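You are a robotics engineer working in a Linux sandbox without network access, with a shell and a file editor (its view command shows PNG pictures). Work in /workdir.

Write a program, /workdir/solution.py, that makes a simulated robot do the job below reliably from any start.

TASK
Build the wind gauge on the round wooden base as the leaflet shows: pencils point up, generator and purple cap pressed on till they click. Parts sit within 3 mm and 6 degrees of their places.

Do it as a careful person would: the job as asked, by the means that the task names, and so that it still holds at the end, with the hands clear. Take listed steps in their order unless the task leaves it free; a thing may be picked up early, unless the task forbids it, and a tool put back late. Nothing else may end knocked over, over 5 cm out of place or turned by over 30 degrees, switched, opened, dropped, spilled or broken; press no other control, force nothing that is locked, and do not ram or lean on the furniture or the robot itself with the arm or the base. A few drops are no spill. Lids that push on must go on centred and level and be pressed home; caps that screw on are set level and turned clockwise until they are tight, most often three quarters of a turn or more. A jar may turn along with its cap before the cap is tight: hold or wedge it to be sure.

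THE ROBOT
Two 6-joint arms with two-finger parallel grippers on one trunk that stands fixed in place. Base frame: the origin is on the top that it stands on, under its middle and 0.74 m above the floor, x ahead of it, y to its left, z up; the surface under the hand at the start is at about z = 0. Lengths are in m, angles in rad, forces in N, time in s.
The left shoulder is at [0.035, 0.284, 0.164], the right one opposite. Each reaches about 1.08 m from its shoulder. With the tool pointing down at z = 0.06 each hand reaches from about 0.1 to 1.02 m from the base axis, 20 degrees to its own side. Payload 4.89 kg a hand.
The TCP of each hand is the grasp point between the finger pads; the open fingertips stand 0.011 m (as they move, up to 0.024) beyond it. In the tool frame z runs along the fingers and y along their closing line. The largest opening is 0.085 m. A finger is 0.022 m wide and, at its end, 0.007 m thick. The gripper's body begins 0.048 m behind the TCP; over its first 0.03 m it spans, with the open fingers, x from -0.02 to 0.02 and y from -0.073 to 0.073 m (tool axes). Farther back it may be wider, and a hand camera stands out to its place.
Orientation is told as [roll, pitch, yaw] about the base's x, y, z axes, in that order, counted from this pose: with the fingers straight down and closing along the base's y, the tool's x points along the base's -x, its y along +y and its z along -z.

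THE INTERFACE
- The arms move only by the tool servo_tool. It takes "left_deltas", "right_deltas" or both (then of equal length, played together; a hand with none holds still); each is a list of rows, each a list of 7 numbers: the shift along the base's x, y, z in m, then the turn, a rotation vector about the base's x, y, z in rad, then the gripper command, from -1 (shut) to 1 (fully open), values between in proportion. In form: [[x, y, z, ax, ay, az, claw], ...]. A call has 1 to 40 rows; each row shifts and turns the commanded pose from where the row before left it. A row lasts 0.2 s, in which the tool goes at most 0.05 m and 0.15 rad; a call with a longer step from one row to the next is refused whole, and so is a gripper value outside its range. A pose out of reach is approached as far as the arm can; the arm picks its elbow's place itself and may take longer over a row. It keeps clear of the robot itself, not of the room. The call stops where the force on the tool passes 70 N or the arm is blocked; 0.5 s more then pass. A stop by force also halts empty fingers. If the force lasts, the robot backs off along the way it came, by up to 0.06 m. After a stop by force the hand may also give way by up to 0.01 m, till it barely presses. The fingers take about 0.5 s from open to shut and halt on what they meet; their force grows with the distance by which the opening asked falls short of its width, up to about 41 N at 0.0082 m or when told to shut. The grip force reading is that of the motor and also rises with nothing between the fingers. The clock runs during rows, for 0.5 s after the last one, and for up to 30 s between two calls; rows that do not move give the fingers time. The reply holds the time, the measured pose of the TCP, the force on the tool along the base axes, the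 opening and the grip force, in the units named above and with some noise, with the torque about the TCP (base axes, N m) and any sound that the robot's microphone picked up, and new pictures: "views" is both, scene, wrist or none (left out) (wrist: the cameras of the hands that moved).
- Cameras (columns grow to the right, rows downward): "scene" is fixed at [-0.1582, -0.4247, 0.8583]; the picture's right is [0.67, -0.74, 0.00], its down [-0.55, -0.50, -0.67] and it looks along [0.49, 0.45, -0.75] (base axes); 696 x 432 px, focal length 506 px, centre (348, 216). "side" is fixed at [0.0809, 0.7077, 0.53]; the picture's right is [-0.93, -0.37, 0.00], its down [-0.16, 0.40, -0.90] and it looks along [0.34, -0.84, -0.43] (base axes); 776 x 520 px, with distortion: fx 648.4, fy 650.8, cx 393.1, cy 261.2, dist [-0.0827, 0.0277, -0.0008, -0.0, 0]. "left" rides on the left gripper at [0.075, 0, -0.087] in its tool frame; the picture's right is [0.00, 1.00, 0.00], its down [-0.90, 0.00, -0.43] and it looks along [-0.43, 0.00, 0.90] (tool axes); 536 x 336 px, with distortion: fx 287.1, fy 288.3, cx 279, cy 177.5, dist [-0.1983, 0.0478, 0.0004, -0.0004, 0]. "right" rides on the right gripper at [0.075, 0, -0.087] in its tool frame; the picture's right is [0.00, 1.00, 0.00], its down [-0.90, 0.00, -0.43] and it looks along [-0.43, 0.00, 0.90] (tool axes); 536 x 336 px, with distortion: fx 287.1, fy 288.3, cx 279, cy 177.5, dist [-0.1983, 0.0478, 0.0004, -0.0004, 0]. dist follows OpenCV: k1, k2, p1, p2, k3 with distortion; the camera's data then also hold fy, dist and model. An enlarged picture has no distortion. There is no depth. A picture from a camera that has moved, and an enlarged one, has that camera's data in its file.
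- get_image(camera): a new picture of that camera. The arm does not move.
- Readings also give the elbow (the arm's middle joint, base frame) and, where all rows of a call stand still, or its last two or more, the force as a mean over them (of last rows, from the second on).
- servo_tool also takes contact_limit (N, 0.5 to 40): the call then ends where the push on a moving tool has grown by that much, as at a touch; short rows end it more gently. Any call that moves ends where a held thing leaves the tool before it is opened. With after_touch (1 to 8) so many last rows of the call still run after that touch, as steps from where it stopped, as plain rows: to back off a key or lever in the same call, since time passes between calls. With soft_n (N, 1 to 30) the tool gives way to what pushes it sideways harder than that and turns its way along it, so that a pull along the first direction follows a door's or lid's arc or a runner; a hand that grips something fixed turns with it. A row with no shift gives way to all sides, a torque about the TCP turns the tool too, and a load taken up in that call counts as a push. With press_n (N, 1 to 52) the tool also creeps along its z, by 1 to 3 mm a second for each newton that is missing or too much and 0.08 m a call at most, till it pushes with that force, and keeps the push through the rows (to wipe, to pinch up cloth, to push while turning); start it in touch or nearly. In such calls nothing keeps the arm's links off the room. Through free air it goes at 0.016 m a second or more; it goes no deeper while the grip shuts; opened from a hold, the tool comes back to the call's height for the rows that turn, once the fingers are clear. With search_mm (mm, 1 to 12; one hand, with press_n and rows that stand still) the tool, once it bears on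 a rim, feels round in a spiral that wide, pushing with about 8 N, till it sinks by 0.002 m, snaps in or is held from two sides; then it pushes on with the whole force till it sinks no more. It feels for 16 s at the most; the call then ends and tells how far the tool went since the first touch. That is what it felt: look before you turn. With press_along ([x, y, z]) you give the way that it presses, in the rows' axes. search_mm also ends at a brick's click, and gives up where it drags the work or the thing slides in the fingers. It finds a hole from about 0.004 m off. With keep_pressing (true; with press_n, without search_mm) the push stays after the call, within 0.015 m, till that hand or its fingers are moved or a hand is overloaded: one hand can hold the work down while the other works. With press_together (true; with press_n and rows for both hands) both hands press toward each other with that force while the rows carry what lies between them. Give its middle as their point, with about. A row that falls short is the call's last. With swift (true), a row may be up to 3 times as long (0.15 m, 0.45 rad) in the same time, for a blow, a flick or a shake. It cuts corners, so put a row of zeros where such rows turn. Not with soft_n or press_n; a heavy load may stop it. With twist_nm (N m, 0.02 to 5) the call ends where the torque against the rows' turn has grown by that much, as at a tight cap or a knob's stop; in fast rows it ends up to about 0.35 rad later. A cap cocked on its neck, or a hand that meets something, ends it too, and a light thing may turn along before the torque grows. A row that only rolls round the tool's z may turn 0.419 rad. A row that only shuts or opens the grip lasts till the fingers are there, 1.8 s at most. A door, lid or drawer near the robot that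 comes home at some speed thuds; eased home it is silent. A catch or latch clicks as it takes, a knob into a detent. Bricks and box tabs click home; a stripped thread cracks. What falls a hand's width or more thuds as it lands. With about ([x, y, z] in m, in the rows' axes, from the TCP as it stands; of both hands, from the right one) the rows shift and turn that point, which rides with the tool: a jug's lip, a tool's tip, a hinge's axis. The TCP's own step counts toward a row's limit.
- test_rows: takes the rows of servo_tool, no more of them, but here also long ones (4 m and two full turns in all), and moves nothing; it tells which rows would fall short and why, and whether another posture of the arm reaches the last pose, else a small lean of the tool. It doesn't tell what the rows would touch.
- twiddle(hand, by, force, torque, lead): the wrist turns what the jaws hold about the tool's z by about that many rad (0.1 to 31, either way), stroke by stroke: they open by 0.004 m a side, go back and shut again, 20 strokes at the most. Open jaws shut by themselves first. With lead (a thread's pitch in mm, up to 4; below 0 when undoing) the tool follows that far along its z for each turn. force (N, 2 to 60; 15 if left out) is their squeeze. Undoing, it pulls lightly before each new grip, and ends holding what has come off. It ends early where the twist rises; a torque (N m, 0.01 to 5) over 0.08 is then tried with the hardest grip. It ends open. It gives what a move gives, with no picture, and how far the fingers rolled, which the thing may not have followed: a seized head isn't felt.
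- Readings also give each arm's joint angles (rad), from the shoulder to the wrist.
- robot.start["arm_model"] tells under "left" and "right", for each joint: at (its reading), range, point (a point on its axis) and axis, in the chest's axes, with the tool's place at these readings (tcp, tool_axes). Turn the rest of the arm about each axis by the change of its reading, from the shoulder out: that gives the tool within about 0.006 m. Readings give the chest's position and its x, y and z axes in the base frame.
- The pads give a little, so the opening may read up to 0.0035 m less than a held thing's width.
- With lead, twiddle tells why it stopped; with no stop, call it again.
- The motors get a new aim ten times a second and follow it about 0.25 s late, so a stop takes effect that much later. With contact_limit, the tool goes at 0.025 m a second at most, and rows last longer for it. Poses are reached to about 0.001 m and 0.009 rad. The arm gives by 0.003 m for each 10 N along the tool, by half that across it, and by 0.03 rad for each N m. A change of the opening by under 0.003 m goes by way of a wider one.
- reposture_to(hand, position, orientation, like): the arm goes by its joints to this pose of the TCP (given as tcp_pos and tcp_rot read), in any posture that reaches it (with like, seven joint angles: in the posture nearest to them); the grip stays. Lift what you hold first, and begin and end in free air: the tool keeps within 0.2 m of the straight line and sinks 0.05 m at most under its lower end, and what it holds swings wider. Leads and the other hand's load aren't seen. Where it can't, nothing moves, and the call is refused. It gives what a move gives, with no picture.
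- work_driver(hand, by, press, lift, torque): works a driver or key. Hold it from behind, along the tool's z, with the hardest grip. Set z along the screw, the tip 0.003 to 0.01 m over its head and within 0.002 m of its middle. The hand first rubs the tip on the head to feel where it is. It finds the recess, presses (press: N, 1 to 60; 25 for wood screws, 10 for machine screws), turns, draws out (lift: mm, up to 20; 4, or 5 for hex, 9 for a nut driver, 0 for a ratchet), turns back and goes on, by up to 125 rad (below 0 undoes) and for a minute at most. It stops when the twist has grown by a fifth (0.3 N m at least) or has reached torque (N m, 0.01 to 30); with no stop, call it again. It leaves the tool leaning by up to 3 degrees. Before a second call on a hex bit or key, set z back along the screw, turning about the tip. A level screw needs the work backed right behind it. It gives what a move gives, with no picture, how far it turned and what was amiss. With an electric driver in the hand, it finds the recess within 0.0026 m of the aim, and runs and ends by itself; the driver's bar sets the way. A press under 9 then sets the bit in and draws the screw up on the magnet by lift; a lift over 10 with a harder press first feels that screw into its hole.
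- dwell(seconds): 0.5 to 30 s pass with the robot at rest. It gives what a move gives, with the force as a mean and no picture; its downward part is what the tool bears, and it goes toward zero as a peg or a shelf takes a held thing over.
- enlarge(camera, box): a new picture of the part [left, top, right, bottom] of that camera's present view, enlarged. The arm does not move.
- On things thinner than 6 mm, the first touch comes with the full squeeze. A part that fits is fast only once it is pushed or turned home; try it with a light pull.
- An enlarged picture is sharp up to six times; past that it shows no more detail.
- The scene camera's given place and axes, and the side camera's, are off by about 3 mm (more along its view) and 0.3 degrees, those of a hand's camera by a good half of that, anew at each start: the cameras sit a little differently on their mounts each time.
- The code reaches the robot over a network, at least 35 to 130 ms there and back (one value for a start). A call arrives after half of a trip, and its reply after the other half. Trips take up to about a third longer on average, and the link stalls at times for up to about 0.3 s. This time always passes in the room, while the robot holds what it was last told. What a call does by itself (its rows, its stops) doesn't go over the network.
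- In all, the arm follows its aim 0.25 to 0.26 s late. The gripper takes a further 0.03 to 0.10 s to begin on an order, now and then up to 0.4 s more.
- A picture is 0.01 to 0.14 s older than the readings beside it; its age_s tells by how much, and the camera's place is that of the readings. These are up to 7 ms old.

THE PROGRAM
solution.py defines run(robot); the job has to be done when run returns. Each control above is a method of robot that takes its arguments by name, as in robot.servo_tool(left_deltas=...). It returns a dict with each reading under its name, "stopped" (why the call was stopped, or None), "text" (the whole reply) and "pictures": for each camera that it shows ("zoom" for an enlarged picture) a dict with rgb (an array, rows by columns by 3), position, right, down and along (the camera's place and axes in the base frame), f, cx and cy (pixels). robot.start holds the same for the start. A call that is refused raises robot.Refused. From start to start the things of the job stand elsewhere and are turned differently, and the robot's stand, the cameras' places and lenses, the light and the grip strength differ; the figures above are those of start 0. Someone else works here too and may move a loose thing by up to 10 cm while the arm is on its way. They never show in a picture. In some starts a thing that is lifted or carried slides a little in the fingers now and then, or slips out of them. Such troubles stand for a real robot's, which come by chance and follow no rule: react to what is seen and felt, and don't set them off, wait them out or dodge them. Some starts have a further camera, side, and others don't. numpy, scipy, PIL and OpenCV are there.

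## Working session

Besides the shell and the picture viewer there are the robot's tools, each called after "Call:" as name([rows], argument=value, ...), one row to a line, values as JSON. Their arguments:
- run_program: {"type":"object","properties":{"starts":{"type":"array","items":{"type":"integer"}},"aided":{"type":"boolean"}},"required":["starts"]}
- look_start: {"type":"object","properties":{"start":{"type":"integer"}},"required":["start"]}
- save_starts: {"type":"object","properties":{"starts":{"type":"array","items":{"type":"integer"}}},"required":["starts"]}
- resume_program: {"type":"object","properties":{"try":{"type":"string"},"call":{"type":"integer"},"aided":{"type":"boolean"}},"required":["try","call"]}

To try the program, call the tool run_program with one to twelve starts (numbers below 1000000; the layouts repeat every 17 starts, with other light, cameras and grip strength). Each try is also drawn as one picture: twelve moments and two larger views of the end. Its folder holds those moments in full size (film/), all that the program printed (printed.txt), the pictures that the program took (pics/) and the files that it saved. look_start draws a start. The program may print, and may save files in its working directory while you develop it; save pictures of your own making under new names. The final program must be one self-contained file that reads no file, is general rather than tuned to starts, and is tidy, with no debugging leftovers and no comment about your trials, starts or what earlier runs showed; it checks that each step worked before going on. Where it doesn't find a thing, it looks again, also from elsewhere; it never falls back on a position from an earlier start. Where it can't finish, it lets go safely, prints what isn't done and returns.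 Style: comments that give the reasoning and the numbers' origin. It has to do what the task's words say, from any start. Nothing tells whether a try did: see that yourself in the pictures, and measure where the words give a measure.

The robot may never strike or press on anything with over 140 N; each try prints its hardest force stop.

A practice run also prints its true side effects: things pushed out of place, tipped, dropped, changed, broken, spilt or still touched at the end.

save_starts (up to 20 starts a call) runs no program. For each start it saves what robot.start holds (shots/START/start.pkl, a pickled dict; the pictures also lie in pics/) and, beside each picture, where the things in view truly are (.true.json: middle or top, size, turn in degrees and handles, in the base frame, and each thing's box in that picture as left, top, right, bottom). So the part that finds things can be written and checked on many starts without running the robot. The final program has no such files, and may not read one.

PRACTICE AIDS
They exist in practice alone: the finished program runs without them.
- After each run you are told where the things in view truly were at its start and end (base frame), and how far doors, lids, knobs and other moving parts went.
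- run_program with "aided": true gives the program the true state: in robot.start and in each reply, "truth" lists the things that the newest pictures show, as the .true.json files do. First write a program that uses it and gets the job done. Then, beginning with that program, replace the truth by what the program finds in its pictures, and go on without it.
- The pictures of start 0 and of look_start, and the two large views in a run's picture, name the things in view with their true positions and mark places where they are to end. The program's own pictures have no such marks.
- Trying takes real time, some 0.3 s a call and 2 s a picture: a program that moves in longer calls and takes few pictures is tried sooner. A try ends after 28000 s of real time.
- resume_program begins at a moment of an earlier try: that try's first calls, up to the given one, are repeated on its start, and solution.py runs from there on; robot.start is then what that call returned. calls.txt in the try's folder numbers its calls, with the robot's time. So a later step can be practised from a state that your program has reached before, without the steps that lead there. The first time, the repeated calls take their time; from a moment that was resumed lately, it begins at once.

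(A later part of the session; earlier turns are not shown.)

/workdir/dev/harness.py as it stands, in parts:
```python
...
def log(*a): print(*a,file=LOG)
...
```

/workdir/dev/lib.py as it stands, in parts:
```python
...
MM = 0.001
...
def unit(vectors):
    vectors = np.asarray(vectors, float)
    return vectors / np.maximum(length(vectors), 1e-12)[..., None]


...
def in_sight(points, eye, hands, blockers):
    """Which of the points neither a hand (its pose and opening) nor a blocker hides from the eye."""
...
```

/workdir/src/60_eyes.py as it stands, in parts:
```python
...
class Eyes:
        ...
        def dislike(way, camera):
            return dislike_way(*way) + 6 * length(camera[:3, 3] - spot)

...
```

```bash
cd /workdir; cat src/60_eyes.py src/70_work.py; cat dev/aid.py dev/harness.py dev/t_aid.py dev/ld.py dev/build.sh dev/py
```

```text
# --------------------------------------------------------------------------------------------
# Looking

def slanted(tilt, bearing):
    """The direction that leans from the vertical by a tilt, towards a bearing; both in degrees."""
    return turn(Z, bearing * DEG)[:3, :3] @ turn(Y, tilt * DEG)[:3, 2]


def ways_at(*tilts):
    return [slanted(tilt, bearing) for tilt in tilts for bearing in range(0, 360 if tilt else 1, 30)]


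class Eyes:
    """Takes the hand cameras to where they see best, and measures things in their pictures."""

    def __init__(self, rig):
        self.rig, self.world = rig, rig.world

    def face(self, spot, ways, distances, dislike, hands=HANDS, still=None):
        """Bring a camera to see a spot from one of the ways, and return its hand.

        dislike(way, camera pose) is a cost. The hand named as still stays where it is.
        """
        rig, options = self.rig, []
        choices = list(itertools.product(ways, distances, np.arange(8) * 45 * DEG))
        obstacles = rig.obstacles()
        for hand in hands:
            tools = np.array([rig.aim(hand, spot, *choice) for choice in choices])
            postures = rig.arms[hand].joints(tools)
            gaps = rig.clearance(hand, postures, obstacles, rig.posture(still) if still else None)
            for index in np.flatnonzero(gaps > rig.MARGIN):
                posture, camera = postures[index], tools[index] @ rig.mounts[hand]
                effort = length((posture - rig.posture(hand)) * (1, 1, 1, 0.5, 0.5, 0.25))
                options.append((0.5 * effort + rig.strain(posture) + dislike(choices[index][0], camera),
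                                hand, posture, [(camera[:3, 3], spot)]))
        for _, hand, posture, sights in sorted(options, key=lambda option: option[0])[:30]:
            blocked = [rig.sight_gap(hand, [posture], sights, Arm.INNER)[0] < 0]
            if still:
                blocked.append(rig.sight_gap(still, [rig.posture(still)], sights, Arm.LINKS)[0] < 0)
            aside = rig.posture(still) if still else rig.aside(other(hand), [posture], sights)
            if aside is not None and not any(blocked) and rig.travel({other(hand): aside, hand: posture}, still):
                rig.rest()
                return hand
        raise Setback("no camera can get a view of that spot")

    def close_up(self, things, seen_from=(), zone=None, hands=HANDS, still=None):
        """A picture of things (or of what of them is in a zone), from another way than the given views'."""
        points = np.concatenate([thing.points() for thing in things])
        normals = np.concatenate([thing.shape.normals @ thing.pose[:3, :3].T for thing in things])
        if zone is not None:
            inside = length(points - zone[0]) < zone[1]
            points, normals = points[inside], normals[inside]
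        spot, radius = (points.min(0) + points.max(0)) / 2, length(np.ptp(points, axis=0)) / 2
        some = slice(None, None, len(points) // 120 + 1)
        blockers = self.world.near(spot, 0.1)
        fixed = [(self.rig.pose(still), self.rig.opening(still))] if still else []

        @lru_cache(None)
        def dislike_way(*way):
            facing = normals[some] @ way > 0.05
            shown = in_sight((points + 0.5 * MM * normals)[some][facing], spot + 0.2 * np.array(way), fixed, blockers)
            alike = [(unit(view.eye - spot) @ way) ** 2 for view in seen_from]
            return 5 * (1 - shown.mean()) + 4 * max(alike, default=0)

        def dislike(way, camera):
            return dislike_way(*way) + 6 * length(camera[:3, 3] - spot)

        hand = self.face(spot, ways_at(0, 30, 50, 68), (0.17, 0.22, 0.3), dislike, hands, still)
        return self.rig.snap(hand, points_round(spot, 0.8 * radius + 0.008))

    def refit(self, thing, views, reach=3 * MM, firmness=LOOSE):
        """Correct a thing's pose by the views. Returns how well each of them bears it out."""
        blockers = self.world.near(thing.middle, 0.12, [thing])
        pose = fit(thing.shape, thing.pose, views, reach, firmness, blockers)
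        thing.pose = thing.kind.aligned(pose, thing.pose)
        return [each.mean() if len(each) > 10 else np.nan for each in support(thing.shape, pose, views, blockers)]

    def calibrate(self, base):
        """Measure the tower's base together with the errors of both cameras' mounts."""
        spot, views = carry(base.pose, (0, 0, 0.025)), []

        def alike(_, camera):
            return 3 * max([(np.trace(camera[:3, :3].T @ view.camera[:3, :3]) + 1) / 4
                            for view in views if view.hand == hand], default=0)

        # Near and far views part a camera's shift from its tilt; slanted ones tell its depth.
        for hand in HANDS:
            for tilts, distances in ((0, 15), (0.16, 0.18)), ((45,), (0.2,)), ((0, 15), (0.32,)), ((45,), (0.2,)):
                self.face(spot, ways_at(*tilts), distances, alike, [hand])
                views.append(self.rig.snap(hand, points_round(spot, 0.055)))
        base.pose, self.rig.mount_errors = calibrate(base.shape, base.pose, views)
        return [each.mean() for each in support(base.shape, base.pose, views)]


def points_round(spot, radius):
    return spot + radius * np.r_[np.eye(3), -np.eye(3)]


# --------------------------------------------------------------------------------------------
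# The work

@dataclass
class Step:
    """One part's place, given in the frame of the part that carries it."""
    title: str
    kind: Kind
    carrier: "Step"
    place: np.ndarray
    travel: float        # from where the part begins to go in, down to its seat
    force: float = 6.0   # that seats it
    colour: str = None
    part: Thing = None

    @property
    def seat(self):
        return self.carrier.part.pose @ self.place


def leaflet_steps(base):
    """The leaflet's steps in their order. The heights follow from the parts' sizes."""
    foot = Step("base", BASE, None, np.eye(4), 0, part=base)
    pencils = [Step(f"pencil {i + 1}", PENCIL, foot, shift(*post * MM, 12 * MM), 20 * MM)
               for i, post in enumerate(POSTS)]
    sleeves = [Step(f"sleeve {i + 1}", SLEEVE, pencil, shift(z=20 * MM), 68 * MM)
               for i, pencil in enumerate(pencils)]
    deck = Step("deck", DECK, foot, shift(z=72 * MM), 28 * MM)
    generator = Step("generator", GENERATOR, deck, shift(z=8 * MM), 12 * MM, force=30)
    hub = Step("hub", HUB, generator, shift(z=27.5 * MM), 35 * MM)
    scoops = [Step(f"scoop {i + 1}", SCOOP, hub, turn(Z, i * 90 * DEG) @ shift(8.3 * MM, 0, 10 * MM), 14 * MM,
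                   force=3, colour="white" if i else "red") for i in range(4)]
    disc = Step("disc", DISC, generator, shift(z=44.5 * MM), 18 * MM)
    cap = Step("cap", CAP, generator, shift(z=52.5 * MM), 10 * MM, force=30)
    return [*pencils, *sleeves, deck, generator, hub, *scoops, disc, cap]


SETTLED = stiffness(0.5 * MM, 0.5 * DEG)  # of a part of the tower since it was last measured


class Builder:
    def __init__(self, robot):
        self.world = World()
        self.rig = Rig(robot, self.world)
        self.eyes = Eyes(self.rig)
        self.steps = []

    def loose(self, step):
        """The parts that would do for a step."""
        used = [each.part for each in self.steps]
        return [thing for thing in self.world.things if thing.kind is step.kind and thing not in used
                and step.colour in (None, thing.colour)]

    # Picking up

    def inspect(self, part):
        views = [self.eyes.close_up([part])]
        views.append(self.eyes.close_up([part], views))
        if np.nanmin(self.eyes.refit(part, views, 6 * MM)) < 0.5:
            raise Setback(f"the {part.kind.name} is not where it was seen")
        return views

    def close_on(self, part, hold):
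        """Bring the open fingers round a part and shut them."""
        rig, hand = self.rig, hold.hand
        tool = part.kind.aligned(part.pose, hold.part) @ hold.in_part
        rig.order_fingers(hand, hold.opening)
        if rig.glide(hand, tool @ shift(z=-0.03), wait=2, contact_limit=5) or not rig.feel_to(hand, tool):
            rig.withdraw(hand, -tool[:3, 2])
            raise Setback(f"the fingers met something on the way to the {part.kind.name}")
        rig.trim(hand, tool, tool[:3, 3], 0.6 * MM)
        rig.set_fingers(hand, 0)
        if not -4 * MM < rig.opening(hand) - hold.grip.width < 2 * MM:
            rig.set_fingers(hand, hold.opening)
            rig.withdraw(hand, -tool[:3, 2])
            raise Setback(f"the fingers did not close on the {part.kind.name} as planned")
        # The pads centre what they grip.
        held = inverse(rig.pose(hand)) @ part.kind.aligned(part.pose, hold.part)
        rig.loads[hand] = part, shift(y=-(held @ hold.grip.pinch.pose)[1, 3]) @ held

    def pick(self, part, hold, views):
        rig, hand = self.rig, hold.hand
        rig.go(hand, hold.tool @ shift(z=-hold.standoff), [hold.tool])
        rig.rest()
        last_look = rig.snap(hand, part.corners(0.006))
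        if self.eyes.refit(part, [last_look, *views], 1.5 * MM)[0] < 0.45:
            raise Setback(f"the {part.kind.name} has been moved")
        self.close_on(part, hold)
        rig.withdraw(hand, Z, 0.03)

    def let_go(self, hand, opening):
        self.rig.loads[hand] = None
        self.rig.set_fingers(hand, opening)
        self.rig.withdraw(hand, -self.rig.pose(hand)[:3, 2], 0.03)
        self.rig.order_fingers(hand, self.rig.IDLE_OPENING)

    def measure_held(self, hand, views):
        """Find how the part sits in the fingers now."""
        part, tool = self.rig.loads[hand][0], self.rig.pose(hand)
        # It can slide and turn between the pads, but hardly against them.
        firmness = stiffness((3 * MM, 0.5 * MM, 3 * MM), (2 * DEG, 8 * DEG, 2 * DEG), tool[:3, :3])
        scores = self.eyes.refit(part, views, 6 * MM, firmness)
        self.rig.loads[hand] = part, inverse(tool) @ part.pose
        if not np.nanmin(scores) > 0.45:
            raise Setback(f"the {part.kind.name} does not show in the fingers")

    def hand_over(self, part, give, take):
        rig = self.rig
        postures = {give.hand: rig.arms[give.hand].joints(give.part @ inverse(rig.loads[give.hand][1]))[0],
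                    take.hand: rig.arms[take.hand].joints(take.tool @ shift(z=-take.standoff))[0]}
        if np.isnan(list(postures.values())).any() or not rig.travel(postures):
            raise Setback("the hands cannot meet")
        rig.rest()
        self.measure_held(give.hand, [rig.snap(hand, part.corners(0.004)) for hand in HANDS])
        self.close_on(part, take)
        self.let_go(give.hand, give.opening)

    # Putting in place

    def over_seat(self, step, hand, like, height):
        """The tool's pose with its part at a height over the seat."""
        return moved(step.kind.aligned(step.seat, like), height * step.seat[:3, 2]) @ inverse(self.rig.loads[hand][1])

    def bring(self, step, hold):
        """Carry the part to just over where it begins to go in."""
        rig, hand = self.rig, hold.hand
        poses = [self.over_seat(step, hand, hold.part, step.travel + more) for more in np.arange(1, 8) * 0.014]
        gaps = rig.clearance(hand, rig.arms[hand].joints(poses), rig.obstacles())
        rig.go(hand, poses[np.argmax(np.minimum(gaps, 3 * rig.LEAST))], [poses[0]])
        if not rig.feel_to(hand, poses[0], 0.005):
            raise Setback(f"the {step.kind.name} met something over its place")

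    def take_aim(self, step, hand):
        """Measure the held part and what carries it, both in the same pictures."""
        rig, (part, _) = self.rig, self.rig.loads[hand]
        carrier, mouth = step.carrier.part, carry(step.seat, (0, 0, step.travel))
        zone = (mouth + part.middle) / 2, length(mouth - part.middle) / 2 + max(part.radius, 0.02)
        rig.rest()
        views = [rig.snap(hand, np.r_[part.corners(0.004), points_round(mouth, 0.015)])]
        views.append(self.eyes.close_up([part, carrier], views, zone, [other(hand)], still=hand))
        self.measure_held(hand, views)
        self.eyes.refit(carrier, views, 1.5 * MM, SETTLED)

    def insert(self, step, hand):
        """Lower the part into its seat. Tells whether it went in."""
        rig, (part, _) = self.rig, self.rig.loads[hand]
        down = -step.seat[:3, 2]

        def over(height):
            return self.over_seat(step, hand, part.pose, height)

        def height():
            return (over(0)[:3, 3] - rig.pose(hand)[:3, 3]) @ down

        rig.feel_to(hand, over(step.travel + 2 * MM))
        rig.trim(hand, over(step.travel + 2 * MM), carry(step.seat, (0, 0, step.travel)), 0.25 * MM)
        if step.travel > 0.025:
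            rig.feel_to(hand, over(3 * MM), 0.003)
        rig.press(hand, down, min(step.force, 5))
        if height() > step.travel - 4 * MM:
            rig.glide(hand, over(step.travel + 0.014))
            return False
        if step.force > 6:
            rig.press(hand, down, step.force)
        return True

    def check(self, step, part):
        """Measure a part that has been put in place."""
        views = [self.eyes.close_up([part])]
        views.append(self.eyes.close_up([part], views))
        self.eyes.refit(step.carrier.part, views, 2 * MM, SETTLED)
        scores = self.eyes.refit(part, views, 4 * MM, stiffness(3 * MM, 3 * DEG))
        part.pose = part.kind.aligned(part.pose, step.seat)
        miss = difference(step.seat, part.pose)
        print(step.title, np.round(np.r_[miss[:3] / MM, miss[3:] / DEG], 2), np.round(scores, 2))
        step.part = part

    def attempt(self, step):
        part = min(self.loose(step), key=lambda thing: length(thing.middle - step.seat[:3, 3]))
        views = self.inspect(part)
        _, holds = plan_grips(self.rig, part, step.seat)
        if holds is None:
            raise Setback(f"there is no grip on the {part.kind.name}")
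        self.pick(part, holds[0], views)
        if len(holds) > 2:
            self.hand_over(part, *holds[1:3])
        hold = holds[-1]
        self.bring(step, hold)
        for _ in range(3):
            self.take_aim(step, hold.hand)
            if self.insert(step, hold.hand):
                break
        else:
            raise Setback(f"the {part.kind.name} does not go in")
        self.let_go(hold.hand, hold.opening)
        self.check(step, part)



def world_from_truth(truth):
    w=World()
    b=[t for t in truth if t['name']=='tower base']
    if b: w.foot=np.array([*b[0]['centre'][:2],0])
    else:
        p=min([t['centre'] for t in truth if t['name']=='half pencil']); w.foot=np.array([p[0]+0.065,p[1]-0.115,0])
    o=shift(*w.foot[:2],MAT_TOP)
    w.leaflet=(shift(*w.foot)@shift(0.165,0,0)@turn(Y,30*DEG)@shift(0.05,0,0.15),np.array([0.05,0.31,0.16]))
    w.base=Thing(BASE,o@turn(Z,-90*DEG)); w.things=[w.base,Thing(STOPS,w.base.pose)]
    for x in(-.065,-.01,.045): w.things+=[Thing(HOLDER,o@shift(x,.115)),Thing(PEG,o@shift(x,.17))]
    for y in(-.112,-.17,-.228,-.286): w.things+=[Thing(STAND,o@shift(-.008,y))]
    K={'half pencil':PENCIL,'spacer sleeve':SLEEVE,'tower deck':DECK,'rotor hub':HUB,'wind scoop':SCOOP,'locking disc':DISC,'small generator':GENERATOR,'spindle cap':CAP}
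    red=True
    for t in truth:
        if t['name'] in K:
            k=K[t['name']]; P=shift(*t['centre'])@turn(Z,t['yaw']*DEG)
            if k is SCOOP: P=P@turn(Y,-10*DEG)@turn(X,90*DEG)
            w.things.append(Thing(k,P@shift(*-k.shape.middle),'red' if k is SCOOP and red else None))
            if k is SCOOP: red=False
    return w

import pickle,time,sys,io,traceback,os
LOG=open('log.txt','w',buffering=1)
def log(*a): print(*a,file=LOG)
np.set_printoptions(precision=2,suppress=True,linewidth=200)
KINDS={k.name:k for k in [BASE,HOLDER,PEG,STAND,STOPS,*PARTS]}
class Proxy:
    def __init__(s,robot,n0=0): s._r=robot; s.start=robot.start; s.Refused=robot.Refused; s.n=n0; s.pics=0; s.t=0; s.truth={}
    def __getattr__(s,name):
        f=getattr(s._r,name)
        def call(**kw):
            t=time.time(); r=f(**kw); s.t+=time.time()-t
            s.n+=1
            if name=='enlarge': s.pics+=1; s.truth=r.get('truth')
            elif name=='servo_tool':
                h='left' if 'left_deltas' in kw else 'right'; rows=np.array(kw[h+'_deltas'])
                o={k:v for k,v in kw.items() if 'deltas' not in k and k!='press_along'}
                log(f"   #{s.n} t{r['time']} {h[0]} {len(rows)}r d{rows[:,:3].sum(0)*1000} c{rows[-1,6]:.2f} {o} -> {np.array(r[h+'_tcp_pos'])*1000} F{r.get(h+'_mean force',r[h+'_ft_force'])} op{r[h+'_opening']*1000:.1f}",r['stopped'] or '')
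            if 'text' in r and name!='enlarge':
                extra=[l for l in r['text'].split('\n') if not l.startswith(('time','left_','right_','chest','left joints','right joints','truth'))]
                if extra: log('      TEXT',extra,[k for k in r if not k.startswith(('left','right','chest')) and k not in('time','text','pictures','stopped','truth')])
            return r
        return call
class Pk(pickle.Pickler):
    def persistent_id(s,o):
        if isinstance(o,Kind): return ('k',o.name)
        if isinstance(o,Shape): return ('s',[k.name for k in KINDS.values() if k.shape is o][0])
        if isinstance(o,Proxy): return ('r',0)
        if isinstance(o,type) and o.__name__ in globals() and globals()[o.__name__] is o and o.__module__==Kind.__module__: return ('c',o.__name__)
def save(obj,path):
    with open(path,'wb') as f: Pk(f).dump(obj)
def load(path,robot=None):
    class U(pickle.Unpickler):
        def persistent_load(s,p): return {'k':lambda:KINDS[p[1]],'s':lambda:KINDS[p[1]].shape,'r':lambda:robot,'c':lambda:globals()[p[1]]}[p[0]]()
    return U(open(path,'rb')).load()
View.__getstate__=lambda s:{k:(np.uint8(v) if k=='rgb' else v) for k,v in s.__dict__.items() if k in('rgb','hand','hands','told','camera','focal','centre')}
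View.__setstate__=lambda s,d:s.__dict__.update({**d,'rgb':np.float32(d['rgb'])})
def d6(a,b): d=difference(a,b); return np.r_[d[:3]/MM,d[3:]/DEG]
def overlay(view,shape,pose,blockers):
    pts,tg=view.edges_of(shape,pose,blockers); img=cv2.resize(np.uint8(view.rgb),None,fx=2,fy=2,interpolation=cv2.INTER_CUBIC)
    if len(pts):
        for p,q in zip(view.project(carry(pose,pts))[0],support(shape,pose,[view],blockers)[0]):
            cv2.circle(img,tuple(np.int32(((p+0.5)*2-0.5)*16)),14,(255,0,255) if q<0.4 else (0,255,0),-1,cv2.LINE_AA,4)
    return img
CUR={}
def wrap(cls,name,after=None,before=None):
    f=getattr(cls,name)
    def g(s,*a,**k):
        if before: before(s,*a,**k)
        else: log(' >',name)
        r=f(s,*a,**k)
        if after: after(r,s,*a,**k)
        return r
    setattr(cls,name,g)
def _refit(r,s,thing,views,*a,**k):
    n=CUR['robot'].n; CUR['k']=CUR.get('k',0)+1; tag=f"fit{n:03d}_{CUR['k']}_{thing.kind.name}"
    log(f"   {tag} moved{d6(CUR['p'],thing.pose)} at{thing.pose[:3,3]*1000} tilt{np.degrees(angle_between(thing.pose[:3,2],Z)):.1f} sc{np.array(r)}")
    bl=s.world.near(thing.middle,0.12,[thing])
    cv2.imwrite(tag+'.jpg',np.hstack([cv2.resize(overlay(v,thing.shape,thing.pose,bl),(804,498),interpolation=cv2.INTER_AREA) for v in views])[...,::-1])
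    save((thing.kind,CUR['p'],thing.pose,views,a,k,bl),tag+'.pkl')
wrap(Eyes,'refit',_refit,lambda s,t,*a,**k:CUR.update(p=t.pose))
for _n in ('inspect','pick','close_on','let_go','hand_over','bring','take_aim','insert','check'):
    if hasattr(Builder,_n): wrap(Builder,_n)
def desc(h):
    T=h.tool; return f"{h.hand} w{h.grip.width/MM:.0f} lean{np.degrees(angle_between(T[:3,2],-Z)):.0f} az{np.degrees(heading(T[:3,0])):.0f} tip{carry(h.in_part,[0,0,tip_reach(h.grip.width)])/MM} gap{h.gap/MM:.0f} so{h.standoff} c{h.cost:.1f}+{h.grip.cost(h.depth):.1f}"
_plan=plan_grips
def plan_grips(*a,**k):
    t=time.time(); c,holds=_plan(*a,**k); log(f' plan {c:.1f} {time.time()-t:.1f}s')
    for h in holds or []: log('    ',desc(h))
    return c,holds

RESUME=None
STOP=4
def run(robot):
    t0=time.time()
    if RESUME:
        p=Proxy(robot,int(RESUME.split('_')[-1][:-4])); b,p.start=load(RESUME,p); b.rig.reading={**b.rig.reading,**robot.start}; CUR['robot']=p
    else:
        p=Proxy(robot); CUR['robot']=p; b=Builder(p); w=world_from_truth(robot.start['truth']); b.world.__dict__.update(w.__dict__)
        log('cal',np.array(b.eyes.calibrate(w.base)),w.base.pose[:3,3]*1000,[d6(np.eye(4),e) for e in b.rig.mount_errors.values()])
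        b.steps=leaflet_steps(w.base)
    try:
        for step in b.steps[:STOP]:
            if step.part: continue
            save((b,p.start),f'ck_{p.n}.pkl'); log('=====',step.title,'call',p.n,'pics',p.pics,'real',round(time.time()-t0),'in calls',round(p.t))
            b.attempt(step)
    except Exception: traceback.print_exc(file=sys.stdout); traceback.print_exc(file=LOG)
    log('end call',p.n,'pics',p.pics,'real',round(time.time()-t0),'in calls',round(p.t))
import sys,pickle,time
sys.path.insert(0,'/workdir/dev')
from lib import *
from PIL import Image
from sheet import sheet
def loadviews(path):
    out,truth=pickle.load(open(path,'rb'))[:2]
    res=[]
    for tag,d in out:
        v=View.__new__(View); v.__dict__.update({k:x for k,x in d.items() if k!='slopes'}); v.rgb=np.float32(v.rgb); res.append((tag,v))
    return res,truth
def overlay(view,items,scale=2,crop=None,blockers=(),sup=False):
    img=cv2.resize(np.uint8(view.rgb),None,fx=scale,fy=scale,interpolation=cv2.INTER_CUBIC)
    allp=[]
    for shape,pose in items:
        pts,tg=view.edges_of(shape,pose,blockers)
        if not len(pts): continue
        px=view.project(carry(pose,pts))[0]
        s=support(shape,pose,[view],blockers)[0] if sup else np.zeros(len(px))
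        allp.append(px)
        for p,q in zip(px,s):
            c=(255,0,0) if q<0.4 else (0,255,0)
            cv2.circle(img,tuple(np.int32(((p+0.5)*scale-0.5)*16)),12,c,-1,cv2.LINE_AA,4)
    if crop and allp:
        allp=np.concatenate(allp); lo=np.maximum((allp.min(0)-crop)*scale,0).astype(int); hi=((allp.max(0)+crop)*scale).astype(int)
        img=img[lo[1]:hi[1],lo[0]:hi[0]]
    return img
def show(imgs,out='/tmp/o.png',cols=3,w=640,h=400): sheet([np.ascontiguousarray(np.uint8(i)[...,::-1]) for i in imgs],out,cols,w,h)

def load10(cal=True):
    V,truth=loadviews('runs/010_start0/views.pkl')
    M=frame(Rotation.from_rotvec(np.array([-20,-20,88.36])*DEG).as_matrix(),[0.0751,0.00005,-0.08725])
    err=pickle.load(open('dev/err10.pkl','rb'))
    for t,v in V:
        v.told[:3,3]=v.hands[HANDS.index(v.hand)][0][:3,3]-v.told[:3,:3]@inverse(M)[:3,3]
        v.camera=v.told@err[v.hand] if cal else v.told
    return V,truth
#!/bin/bash
# usage: build.sh [dev tail]  -> solution.py ; also lib.py (importable)
cd /workdir; cat src/*.py > dev/lib.py
if [ -n "$1" ]; then cat src/*.py "$@" > solution.py; else cat src/*.py > solution.py; fi
#!/bin/bash
cd /workdir; PYTHONPATH=/workdir/dev:$PYTHONPATH OMP_NUM_THREADS=1 OPENBLAS_NUM_THREADS=1 exec python "$@"
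```

View /workdir/runs/012_start0/fit033_1_pencil.jpg

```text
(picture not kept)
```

```bash
cd /workdir; python - <<'E'
import re
s=open('src/60_eyes.py').read()
old=s[s.index("            facing = normals[some] @ way > 0.05"):s.index("        def dislike(way, camera):")]
new='''            shown = in_sight((points + 0.5 * MM * normals)[some], spot + 0.2 * np.array(way), fixed, blockers)
            area = np.mean(shown * np.maximum(normals[some] @ way, 0))
            alike = [(unit(view.eye - spot) @ way) ** 2 for view in seen_from]
            return -3 * np.log(area + 0.01) + 4 * max(alike, default=0)

'''
s=s.replace(old,new)
open('src/60_eyes.py','w').write(s)
E
sed -i "s/^RESUME=.*/RESUME='\/workdir\/runs\/012_start0\/ck_27.pkl'/" dev/t_aid.py; dev/build.sh dev/aid.py dev/harness.py dev/t_aid.py; tail -8 runs/012_start0/calls.txt | cut -c1-150
```

```text
26 61.5 s dwell
27 61.6 s enlarge
28 67.8 s servo_tool
29 68.9 s dwell
30 69.0 s enlarge
31 74.9 s servo_tool
32 76.0 s dwell
33 76.0 s enlarge
```

Call:
resume_program(try="012_start0", call=27, aided=true)

```text
start 0: the program ran to its end; ended at 386 s after 154 calls; force stops 0; side effects: none; picture: runs/013_start0/film.png
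truly, at the start (base frame, m): half pencil middle [0.27, 0.07, 0.056], turned -90.0 degrees; spacer sleeve middle [0.205, 0.123, 0.032], turned 16.0 degrees; half pencil middle [0.325, 0.07, 0.056], turned -70.0 degrees; spacer sleeve middle [0.408, 0.084, 0.032], turned -20.0 degrees; half pencil middle [0.38, 0.07, 0.056], turned -50.0 degrees; spacer sleeve middle [0.427, -0.027, 0.032], turned -112.0 degrees; tower deck middle [0.206, -0.015, 0.022], turned 102.0 degrees; rotor hub middle [0.442, -0.253, 0.021], turned 98.0 degrees; wind scoop middle [0.241, -0.291, 0.019], turned -40.0 degrees; wind scoop middle [0.213, -0.121, 0.016], turned 4.0 degrees; wind scoop middle [0.152, -0.294, 0.007], turned 1.0 degrees; wind scoop middle [0.458, -0.156, 0.019], turned 87.0 degrees; locking disc middle [0.12, -0.213, 0.004], turned -59.0 degrees; small generator middle [0.301, -0.173, 0.043], turned -163.0 degrees; spindle cap middle [0.314, -0.27, 0.02], turned 68.0 degrees; tower base middle [0.335, -0.045, 0.028], turned -90.0 degrees
truly, at the end (base frame, m): half pencil middle [0.317, -0.076, 0.068], turned -87.0 degrees; spacer sleeve middle [0.205, 0.123, 0.032], turned 16.0 degrees; half pencil middle [0.317, -0.014, 0.068], turned -27.0 degrees; spacer sleeve middle [0.408, 0.084, 0.032], turned -20.0 degrees; half pencil middle [0.371, -0.045, 0.068], turned -29.0 degrees; spacer sleeve middle [0.372, -0.045, 0.064], turned -134.0 degrees; tower deck middle [0.206, -0.015, 0.022], turned 102.0 degrees; rotor hub middle [0.442, -0.253, 0.021], turned 98.0 degrees; wind scoop middle [0.241, -0.291, 0.019], turned -40.0 degrees; wind scoop middle [0.213, -0.121, 0.016], turned 4.0 degrees; wind scoop middle [0.152, -0.294, 0.007], turned 1.0 degrees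; wind scoop middle [0.458, -0.156, 0.019], turned 87.0 degrees; locking disc middle [0.12, -0.213, 0.004], turned -59.0 degrees; small generator middle [0.301, -0.173, 0.043], turned -163.0 degrees; spindle cap middle [0.314, -0.27, 0.02], turned 68.0 degrees; tower base middle [0.335, -0.045, 0.028], turned -90.0 degrees
pencil 1 [-0.09  0.12  0.48 -0.03  0.23  1.42] [0.85 0.88]
pencil 2 [0.06 0.24 0.37 0.3  0.18 1.93] [0.84 0.91]
pencil 3 [-0.01  0.17  0.59 -0.09  0.18  2.84] [0.78 0.88]
sleeve 1 [ 0.52  0.2   0.22  0.34 -0.12 -0.  ] [0.93 0.91]
```

```bash
cd /workdir; cut -c1-230 runs/013_start0/log.txt | head -120
```

```text
===== pencil 1 call 27 pics 0 real 0 in calls 0
 > inspect
   #28 t68.5 r 28r d[ 59.4  141.84 -15.61] c0.04 {} -> [353.6 117.7 124.8] F[-0.01, 0.01, 0.05] op44.0 
   #31 t75.0 r 21r d[ 73.23 -20.61  -0.61] c0.04 {} -> [426.6  96.9 123.2] F[-0.18, 0.12, 0.11] op44.0 
   fit033_1_pencil moved[-0.19 -0.08  0.62 -0.1   0.28 -1.46] at[379.81  69.92  12.62] tilt0.3 sc[0.79 0.85]
 plan 0.4 0.2s
     right w7 lean0 az-141 tip[ 0.  0. 46.] gap4 so0.04 c0.2+0.1
     right w7 lean0 az-120 tip[ 0.  0. 46.] gap4 so0.04 c0.2+0.1
 > pick
   #34 t82.8 r 28r d[-46.25 -26.8   -0.12] c0.04 {} -> [379.7  71.3 124. ] F[0.03, 0.22, -0.13] op44.0 
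   fit036_2_pencil moved[ 0.01  0.01  0.06 -0.01 -0.01  0.4 ] at[379.82  69.93  12.68] tilt0.3 sc[0.82 0.79 0.85]
 > close_on
   #37 t85.9 r 5r d[  0.6   -1.19 -10.87] c-0.65 {'soft_n': 30, 'contact_limit': 5} -> [380.   69.7 113.1] F[-0.7, -1.1, 0.4] op15.0 
   #38 t88.3 r 9r d[  0.15   0.36 -29.96] c-0.65 {'soft_n': 30, 'contact_limit': 5} -> [380.2  69.9  83.2] F[0.4, -0.2, 0.2] op15.0 
   #39 t89.7 r 3r d[0. 0. 0.] c-1.00 {} -> [380.1  69.9  83.3] F[-0.19, -0.25, 0.15] op7.0 
   #40 t92.0 r 9r d[ 0.  0. 75.] c-1.00 {'soft_n': 30} -> [379.8  69.9 158.3] F[0.5, -0.1, 0.0] op6.9 
 > bring
   #41 t94.3 r 8r d[  -8.73 -115.11  -29.44] c-1.00 {} -> [372.7 -44.5 129. ] F[-0.25, 0.04, 0.0] op6.9 
   #42 t95.2 r 2r d[-1.63 -0.71 -0.14] c-1.00 {'soft_n': 30, 'contact_limit': 5} -> [370.5 -45.4 129. ] F[0.1, 0.1, -0.2] op6.9 
 > take_aim
   #45 t101.4 l 20r d[ 284.61  -63.56 -241.37] c0.04 {} -> [357.4  68.  146.6] F[0.16, -0.13, -0.16] op44.1 
   fit047_3_pencil moved[ 0.21  0.3  -0.87 -0.34  0.24 -0.82] at[370.78 -44.8   57.51] tilt0.3 sc[0.76 0.79]
   fit047_4_base moved[-0.19  0.19 -0.18 -0.18  0.24  0.05] at[334.96 -44.81  12.05] tilt0.2 sc[0.89 0.75]
 > insert
   #48 t104.3 r 4r d[  0.32   0.04 -11.6 ] c-1.00 {'soft_n': 30, 'contact_limit': 5} -> [371.2 -45.5 117.7] F[-0.6, -0.2, 0.3] op6.9 
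   #49 t105.3 r 2r d[-0.38  0.14 -0.3 ] c-1.00 {'soft_n': 30} -> [371.2 -45.5 117.8] F[-0.3, -0.4, 0.0] op6.9 
   #50 t106.2 r 2r d[-0.38  0.14 -0.4 ] c-1.00 {'soft_n': 30} -> [370.6 -45.1 116.3] F[-0.2, -0.4, -0.3] op6.9 
   #51 t107.2 r 2r d[ 0.22 -0.26  1.1 ] c-1.00 {'soft_n': 30} -> [370.7 -45.3 117.5] F[0.5, -0.3, 0.7] op6.9 
   #52 t109.0 r 6r d[0. 0. 0.] c-1.00 {'press_n': 5} -> [370.8 -45.4 107.4] F[0.13, 0.13, 0.04] op6.9 
   #53 t110.7 r 6r d[0. 0. 0.] c-1.00 {'press_n': 5} -> [370.7 -45.3  96.4] F[0.21, -0.09, -0.22] op6.9 
   #54 t112.5 r 6r d[0. 0. 0.] c-1.00 {'press_n': 5} -> [370.7 -45.2  95.7] F[-0.52, -0.38, 4.82] op6.9 
   #55 t114.3 r 6r d[0. 0. 0.] c-1.00 {'press_n': 5} -> [370.7 -45.1  95.7] F[-0.56, -0.59, 5.04] op6.9 
 > let_go
   #56 t116.1 r 3r d[0. 0. 0.] c-0.65 {} -> [370.7 -45.1  95.8] F[-0.07, -0.29, 0.05] op14.7 
   #57 t118.0 r 7r d[-0.15 -0.26 60.  ] c-0.65 {'soft_n': 30} -> [371.  -45.1 156. ] F[0.0, 0.2, -0.4] op14.7 
 > check
   #58 t120.8 r 8r d[ -9.75 -46.24 135.72] c0.04 {} -> [361.6 -90.  291.1] F[0.18, -0.18, 0.35] op44.0 
   #59 t127.8 l 32r d[ 50.93 -62.93 -16.92] c0.04 {} -> [408.2   4.9 130. ] F[-0.24, -0.3, 0.35] op44.1 
   #62 t132.7 l 13r d[ 27.95 175.61 161.72] c0.04 {} -> [435.3 181.8 291.7] F[-0.35, 0.07, -0.22] op44.1 
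   #63 t137.1 r 19r d[ -34.52   46.14 -147.84] c0.04 {} -> [326.2 -47.6 144.7] F[0.15, 0.19, -0.11] op44.0 
   fit065_5_base moved[ 0.08 -0.39 -0.12 -0.08 -0.27 -0.33] at[335.04 -45.19  11.93] tilt0.2 sc[0.9  0.92]
   fit065_6_pencil moved[-0.23 -0.63  0.23 -0.02  0.13  1.05] at[370.94 -45.08  24.44] tilt0.3 sc[0.85 0.88]
===== pencil 2 call 65 pics 7 real 94 in calls 88
 > inspect
   #66 t143.1 l 14r d[ -64.86  -84.48 -166.53] c0.04 {} -> [371.2  97.2 124.2] F[-0.15, -0.05, -0.09] op44.1 
   #69 t148.3 l 14r d[-99.02 127.22 264.88] c0.04 {} -> [271.8 224.3 388.5] F[-0.31, 0.26, -0.03] op44.1 
   #70 t153.1 r 21r d[-28.29 164.44 -20.61] c0.04 {} -> [297.8 117.9 122.2] F[-0.04, 0.02, -0.11] op44.0 
   fit072_7_pencil moved[ 0.2   0.12  0.35 -0.12  0.11  2.64] at[325.2   70.12  12.35] tilt0.2 sc[0.78 0.72]
 plan 0.4 0.2s
     right w7 lean0 az-157 tip[ 0.  0. 46.] gap4 so0.04 c0.2+0.1
     right w7 lean0 az-120 tip[ 0.  0. 46.] gap4 so0.04 c0.2+0.1
 > pick
   #73 t160.2 r 24r d[ 27.61 -47.65   0.51] c0.04 {} -> [326.2  69.8 123.2] F[0.22, -0.4, -0.16] op44.0 
   fit075_8_pencil moved[-0.14  0.04  0.17  0.01  0.08 -1.74] at[325.05  70.16  12.53] tilt0.2 sc[0.84 0.78 0.7 ]
 > close_on
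   #76 t163.2 r 5r d[ -0.81   0.54 -10.22] c-0.65 {'soft_n': 30, 'contact_limit': 5} -> [325.8  70.5 112.5] F[0.4, -0.4, -0.1] op15.0 
   #77 t165.6 r 9r d[ -0.51  -0.22 -29.52] c-0.65 {'soft_n': 30, 'contact_limit': 5} -> [324.9  70.1  82.8] F[-0.1, 0.5, 0.1] op15.0 
   #78 t167.0 r 3r d[0. 0. 0.] c-1.00 {} -> [324.9  70.1  82.9] F[0.06, -0.09, 0.2] op7.1 
   #79 t169.3 r 9r d[ 0.  0. 75.] c-1.00 {'soft_n': 30} -> [324.5  70.4 158.7] F[-0.1, 0.4, 0.3] op7.1 
 > bring
   #80 t172.6 r 13r d[ -7.74 -84.45 -30.5 ] c-1.00 {} -> [318.2 -13.8 127.6] F[-0.15, -0.06, -0.24] op6.7 
   #81 t173.6 r 2r d[-1.44 -0.25  0.6 ] c-1.00 {'soft_n': 30, 'contact_limit': 5} -> [316.5 -13.6 127.6] F[-0.7, -0.1, 0.2] op6.7 
 > take_aim
   #84 t180.7 l 25r d[ 148.   -185.92 -253.42] c0.04 {} -> [419.9  38.6 135.2] F[0.1, 0.03, 0.14] op44.1 
   fit086_9_pencil moved[ 0.22  0.12  0.01  0.16 -0.08 -3.28] at[316.89 -13.32  57.23] tilt0.1 sc[0.78 0.75]
   fit086_10_base moved[ 0.52  0.6  -0.04  0.22  0.11  0.26] at[335.55 -44.59  11.89] tilt0.1 sc[0.86 0.75]
 > insert
   #87 t184.0 r 6r d[  0.75  -0.21 -11.3 ] c-1.00 {'soft_n': 30, 'contact_limit': 5} -> [316.4 -13.5 116.3] F[-0.3, 0.4, 0.1] op6.7 
   #88 t185.0 r 2r d[ 0.85 -0.41  0.  ] c-1.00 {'soft_n': 30} -> [317.2 -14.3 116.4] F[-0.4, 0.4, 1.0] op6.7 
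   #89 t186.0 r 2r d[ 0.05  0.39 -0.1 ] c-1.00 {'soft_n': 30} -> [318.1 -13.6 116.3] F[0.3, -0.2, -0.9] op6.7 
   #90 t186.9 r 2r d[-0.85 -0.31  0.  ] c-1.00 {'soft_n': 30} -> [316.7 -14.5 116.2] F[-0.7, -0.2, 0.0] op6.7 
   #91 t187.9 r 2r d[0.55 0.59 0.1 ] c-1.00 {'soft_n': 30} -> [317.8 -14.1 116. ] F[-0.4, -0.7, -0.7] op6.7 
   #92 t188.9 r 2r d[-0.55  0.19  0.3 ] c-1.00 {'soft_n': 30} -> [317.  -13.  117.2] F[0.1, 0.2, 0.5] op6.7 
   #93 t189.8 r 2r d[ 0.25 -0.91 -0.9 ] c-1.00 {'soft_n': 30} -> [316.9 -14.5 116. ] F[-0.3, -0.1, -0.2] op6.7 
   #94 t191.6 r 6r d[0. 0. 0.] c-1.00 {'press_n': 5} -> [317.1 -14.3 106.1] F[0.2, 0.07, 0.06] op6.7 
   #95 t193.4 r 6r d[0. 0. 0.] c-1.00 {'press_n': 5} -> [317.1 -14.   95.7] F[0.14, 0.17, -0.31] op6.7 
   #96 t195.2 r 6r d[0. 0. 0.] c-1.00 {'press_n': 5} -> [317.1 -14.   94.8] F[-0.57, -0.55, 4.74] op6.7 
   #97 t196.9 r 6r d[0. 0. 0.] c-1.00 {'press_n': 5} -> [317.2 -14.   94.8] F[-0.3, -0.3, 5.06] op6.7 
 > let_go
   #98 t198.7 r 3r d[0. 0. 0.] c-0.65 {} -> [317.1 -14.   94.8] F[0.12, -0.14, 0.17] op14.7 
   #99 t200.7 r 7r d[ 0.11  0.21 60.  ] c-0.65 {'soft_n': 30} -> [317.2 -13.7 154.8] F[-0.6, 0.2, -0.1] op14.7 
 > check
   #100 t203.5 r 8r d[-51.28 -10.87 136.92] c0.04 {} -> [264.7 -24.4 291.7] F[-0.05, 0.11, 0.33] op44.2 
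   #101 t209.7 l 28r d[-77.18  22.15 -28.96] c0.04 {} -> [344.   60.7 106.3] F[-0.24, 0.14, -0.18] op44.1 
   #104 t214.9 l 14r d[ 92.05 119.71 185.32] c0.04 {} -> [436.3 178.8 293.9] F[0.12, 0.11, 0.25] op44.1 
   #105 t220.2 r 24r d[  42.65   56.58 -150.04] c0.04 {} -> [308.9  33.1 142. ] F[0.1, -0.06, -0.08] op44.2 
   fit107_11_base moved[-0.55 -0.21  0.13 -0.14  0.05  0.07] at[335.   -44.81  12.02] tilt0.1 sc[0.87 0.87]
   fit107_12_pencil moved[-0.56  0.27 -0.06  0.26  0.29  1.89] at[316.94 -13.45  24.38] tilt0.4 sc[0.84 0.91]
===== pencil 3 call 107 pics 14 real 193 in calls 183
 > inspect
   #108 t230.9 l 35r d[-352.54   72.75  197.88] c0.04 {} -> [ 83.1 252.9 490.1] F[0.08, -0.49, 0.17] op44.1 
   #109 t233.8 r 12r d[-65.99  83.84 -17.81] c0.04 {} -> [243.9 115.3 124. ] F[0.07, 0.13, -0.23] op44.2 
   #112 t240.0 r 19r d[ 72.94 -18.21   0.19] c0.04 {} -> [316.4  97.5 124.3] F[-0.05, 0.19, 0.06] op44.2 
   fit114_13_pencil moved[-0.07  0.01  0.56  0.    0.24  0.65] at[269.93  70.01  12.56] tilt0.2 sc[0.8  0.86]
 plan 0.4 0.2s
     right w7 lean0 az-119 tip[ 0.  0. 46.] gap4 so0.04 c0.2+0.1
     right w7 lean0 az-120 tip[ 0.  0. 46.] gap4 so0.04 c0.2+0.1
 > pick
   #115 t248.2 r 30r d[-46.   -27.49  -1.18] c0.04 {} -> [269.8  70.9 122.3] F[-0.23, 0.14, 0.17] op44.2 
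   fit117_14_pencil moved[ 0.03 -0.03  0.26 -0.06 -0.09 -0.2 ] at[269.97  69.99  12.82] tilt0.2 sc[0.75 0.8  0.85]
 > close_on
   #118 t251.2 r 4r d[ 0.44 -0.81 -9.12] c-0.65 {'soft_n': 30, 'contact_limit': 5} -> [270.5  70.1 113.4] F[-0.8, -0.4, 0.3] op14.7 
   #119 t253.6 r 9r d[ -0.34  -0.04 -30.12] c-0.65 {'soft_n': 30, 'contact_limit': 5} -> [270.2  69.8  82.9] F[-0.6, -0.5, -0.1] op14.7 
   #120 t254.9 r 3r d[0. 0. 0.] c-1.00 {} -> [270.2  69.8  82.9] F[0.01, -0.05, -0.1] op6.7 
   #121 t256.7 r 6r d[ 0.  0. 45.] c-1.00 {'soft_n': 30} -> [269.7  70.  128. ] F[0.4, 0.2, 0.0] op6.7 
 > bring
   #122 t261.9 r 22r d[  47.57 -146.08    0.18] c-1.00 {} -> [318.4 -76.9 127.7] F[0.17, 0.02, -0.14] op6.7 
   #123 t262.9 r 2r d[-1.13  0.82  0.48] c-1.00 {'soft_n': 30, 'contact_limit': 5} -> [317.  -76.8 127.7] F[0.7, 0.3, 0.1] op6.7 
 > take_aim
   #126 t269.6 l 23r d[ 307.27 -228.43 -333.94] c0.04 {} -> [389.6  24.1 156.5] F[-0.05, 0.19, -0.32] op44.1 
   fit128_15_pencil moved[ 0.2   0.26 -0.65 -0.48  0.25 -3.29] at[317.17 -76.47  56.87] tilt0.7 sc[0.81 0.8 ]
   fit128_16_base moved[ 0.16  0.32 -0.01  0.33 -0.12 -0.01] at[335.16 -44.49  12.01] tilt0.2 sc[0.81 0.87]
 > insert
   #129 t272.8 r 6r d[ -0.28  -0.46 -11.02] c-1.00 {'soft_n': 30, 'contact_limit': 5} -> [316.9 -77.  116.8] F[0.2, 0.6, 0.0] op6.7 
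   #130 t273.8 r 2r d[-0.18 -0.26 -0.22] c-1.00 {'soft_n': 30} -> [316.8 -77.1 116.7] F[0.2, -0.1, -0.7] op6.7 
   #131 t275.6 r 6r d[0. 0. 0.] c-1.00 {'press_n': 5} -> [316.6 -77.3 108. ] F[0.21, -0.22, 0.15] op6.7 
   #132 t277.3 r 6r d[0. 0. 0.] c-1.00 {'press_n': 5} -> [316.4 -77.1  98. ] F[0.22, 0.11, -0.09] op6.7 
   #133 t279.1 r 6r d[0. 0. 0.] c-1.00 {'press_n': 5} -> [316.6 -77.1  94.7] F[-0.53, -0.58, 3.54] op6.7 
   #134 t280.9 r 6r d[0. 0. 0.] c-1.00 {'press_n': 5} -> [316.7 -77.1  94.8] F[-0.56, -0.69, 4.62] op6.7 
 > let_go
```

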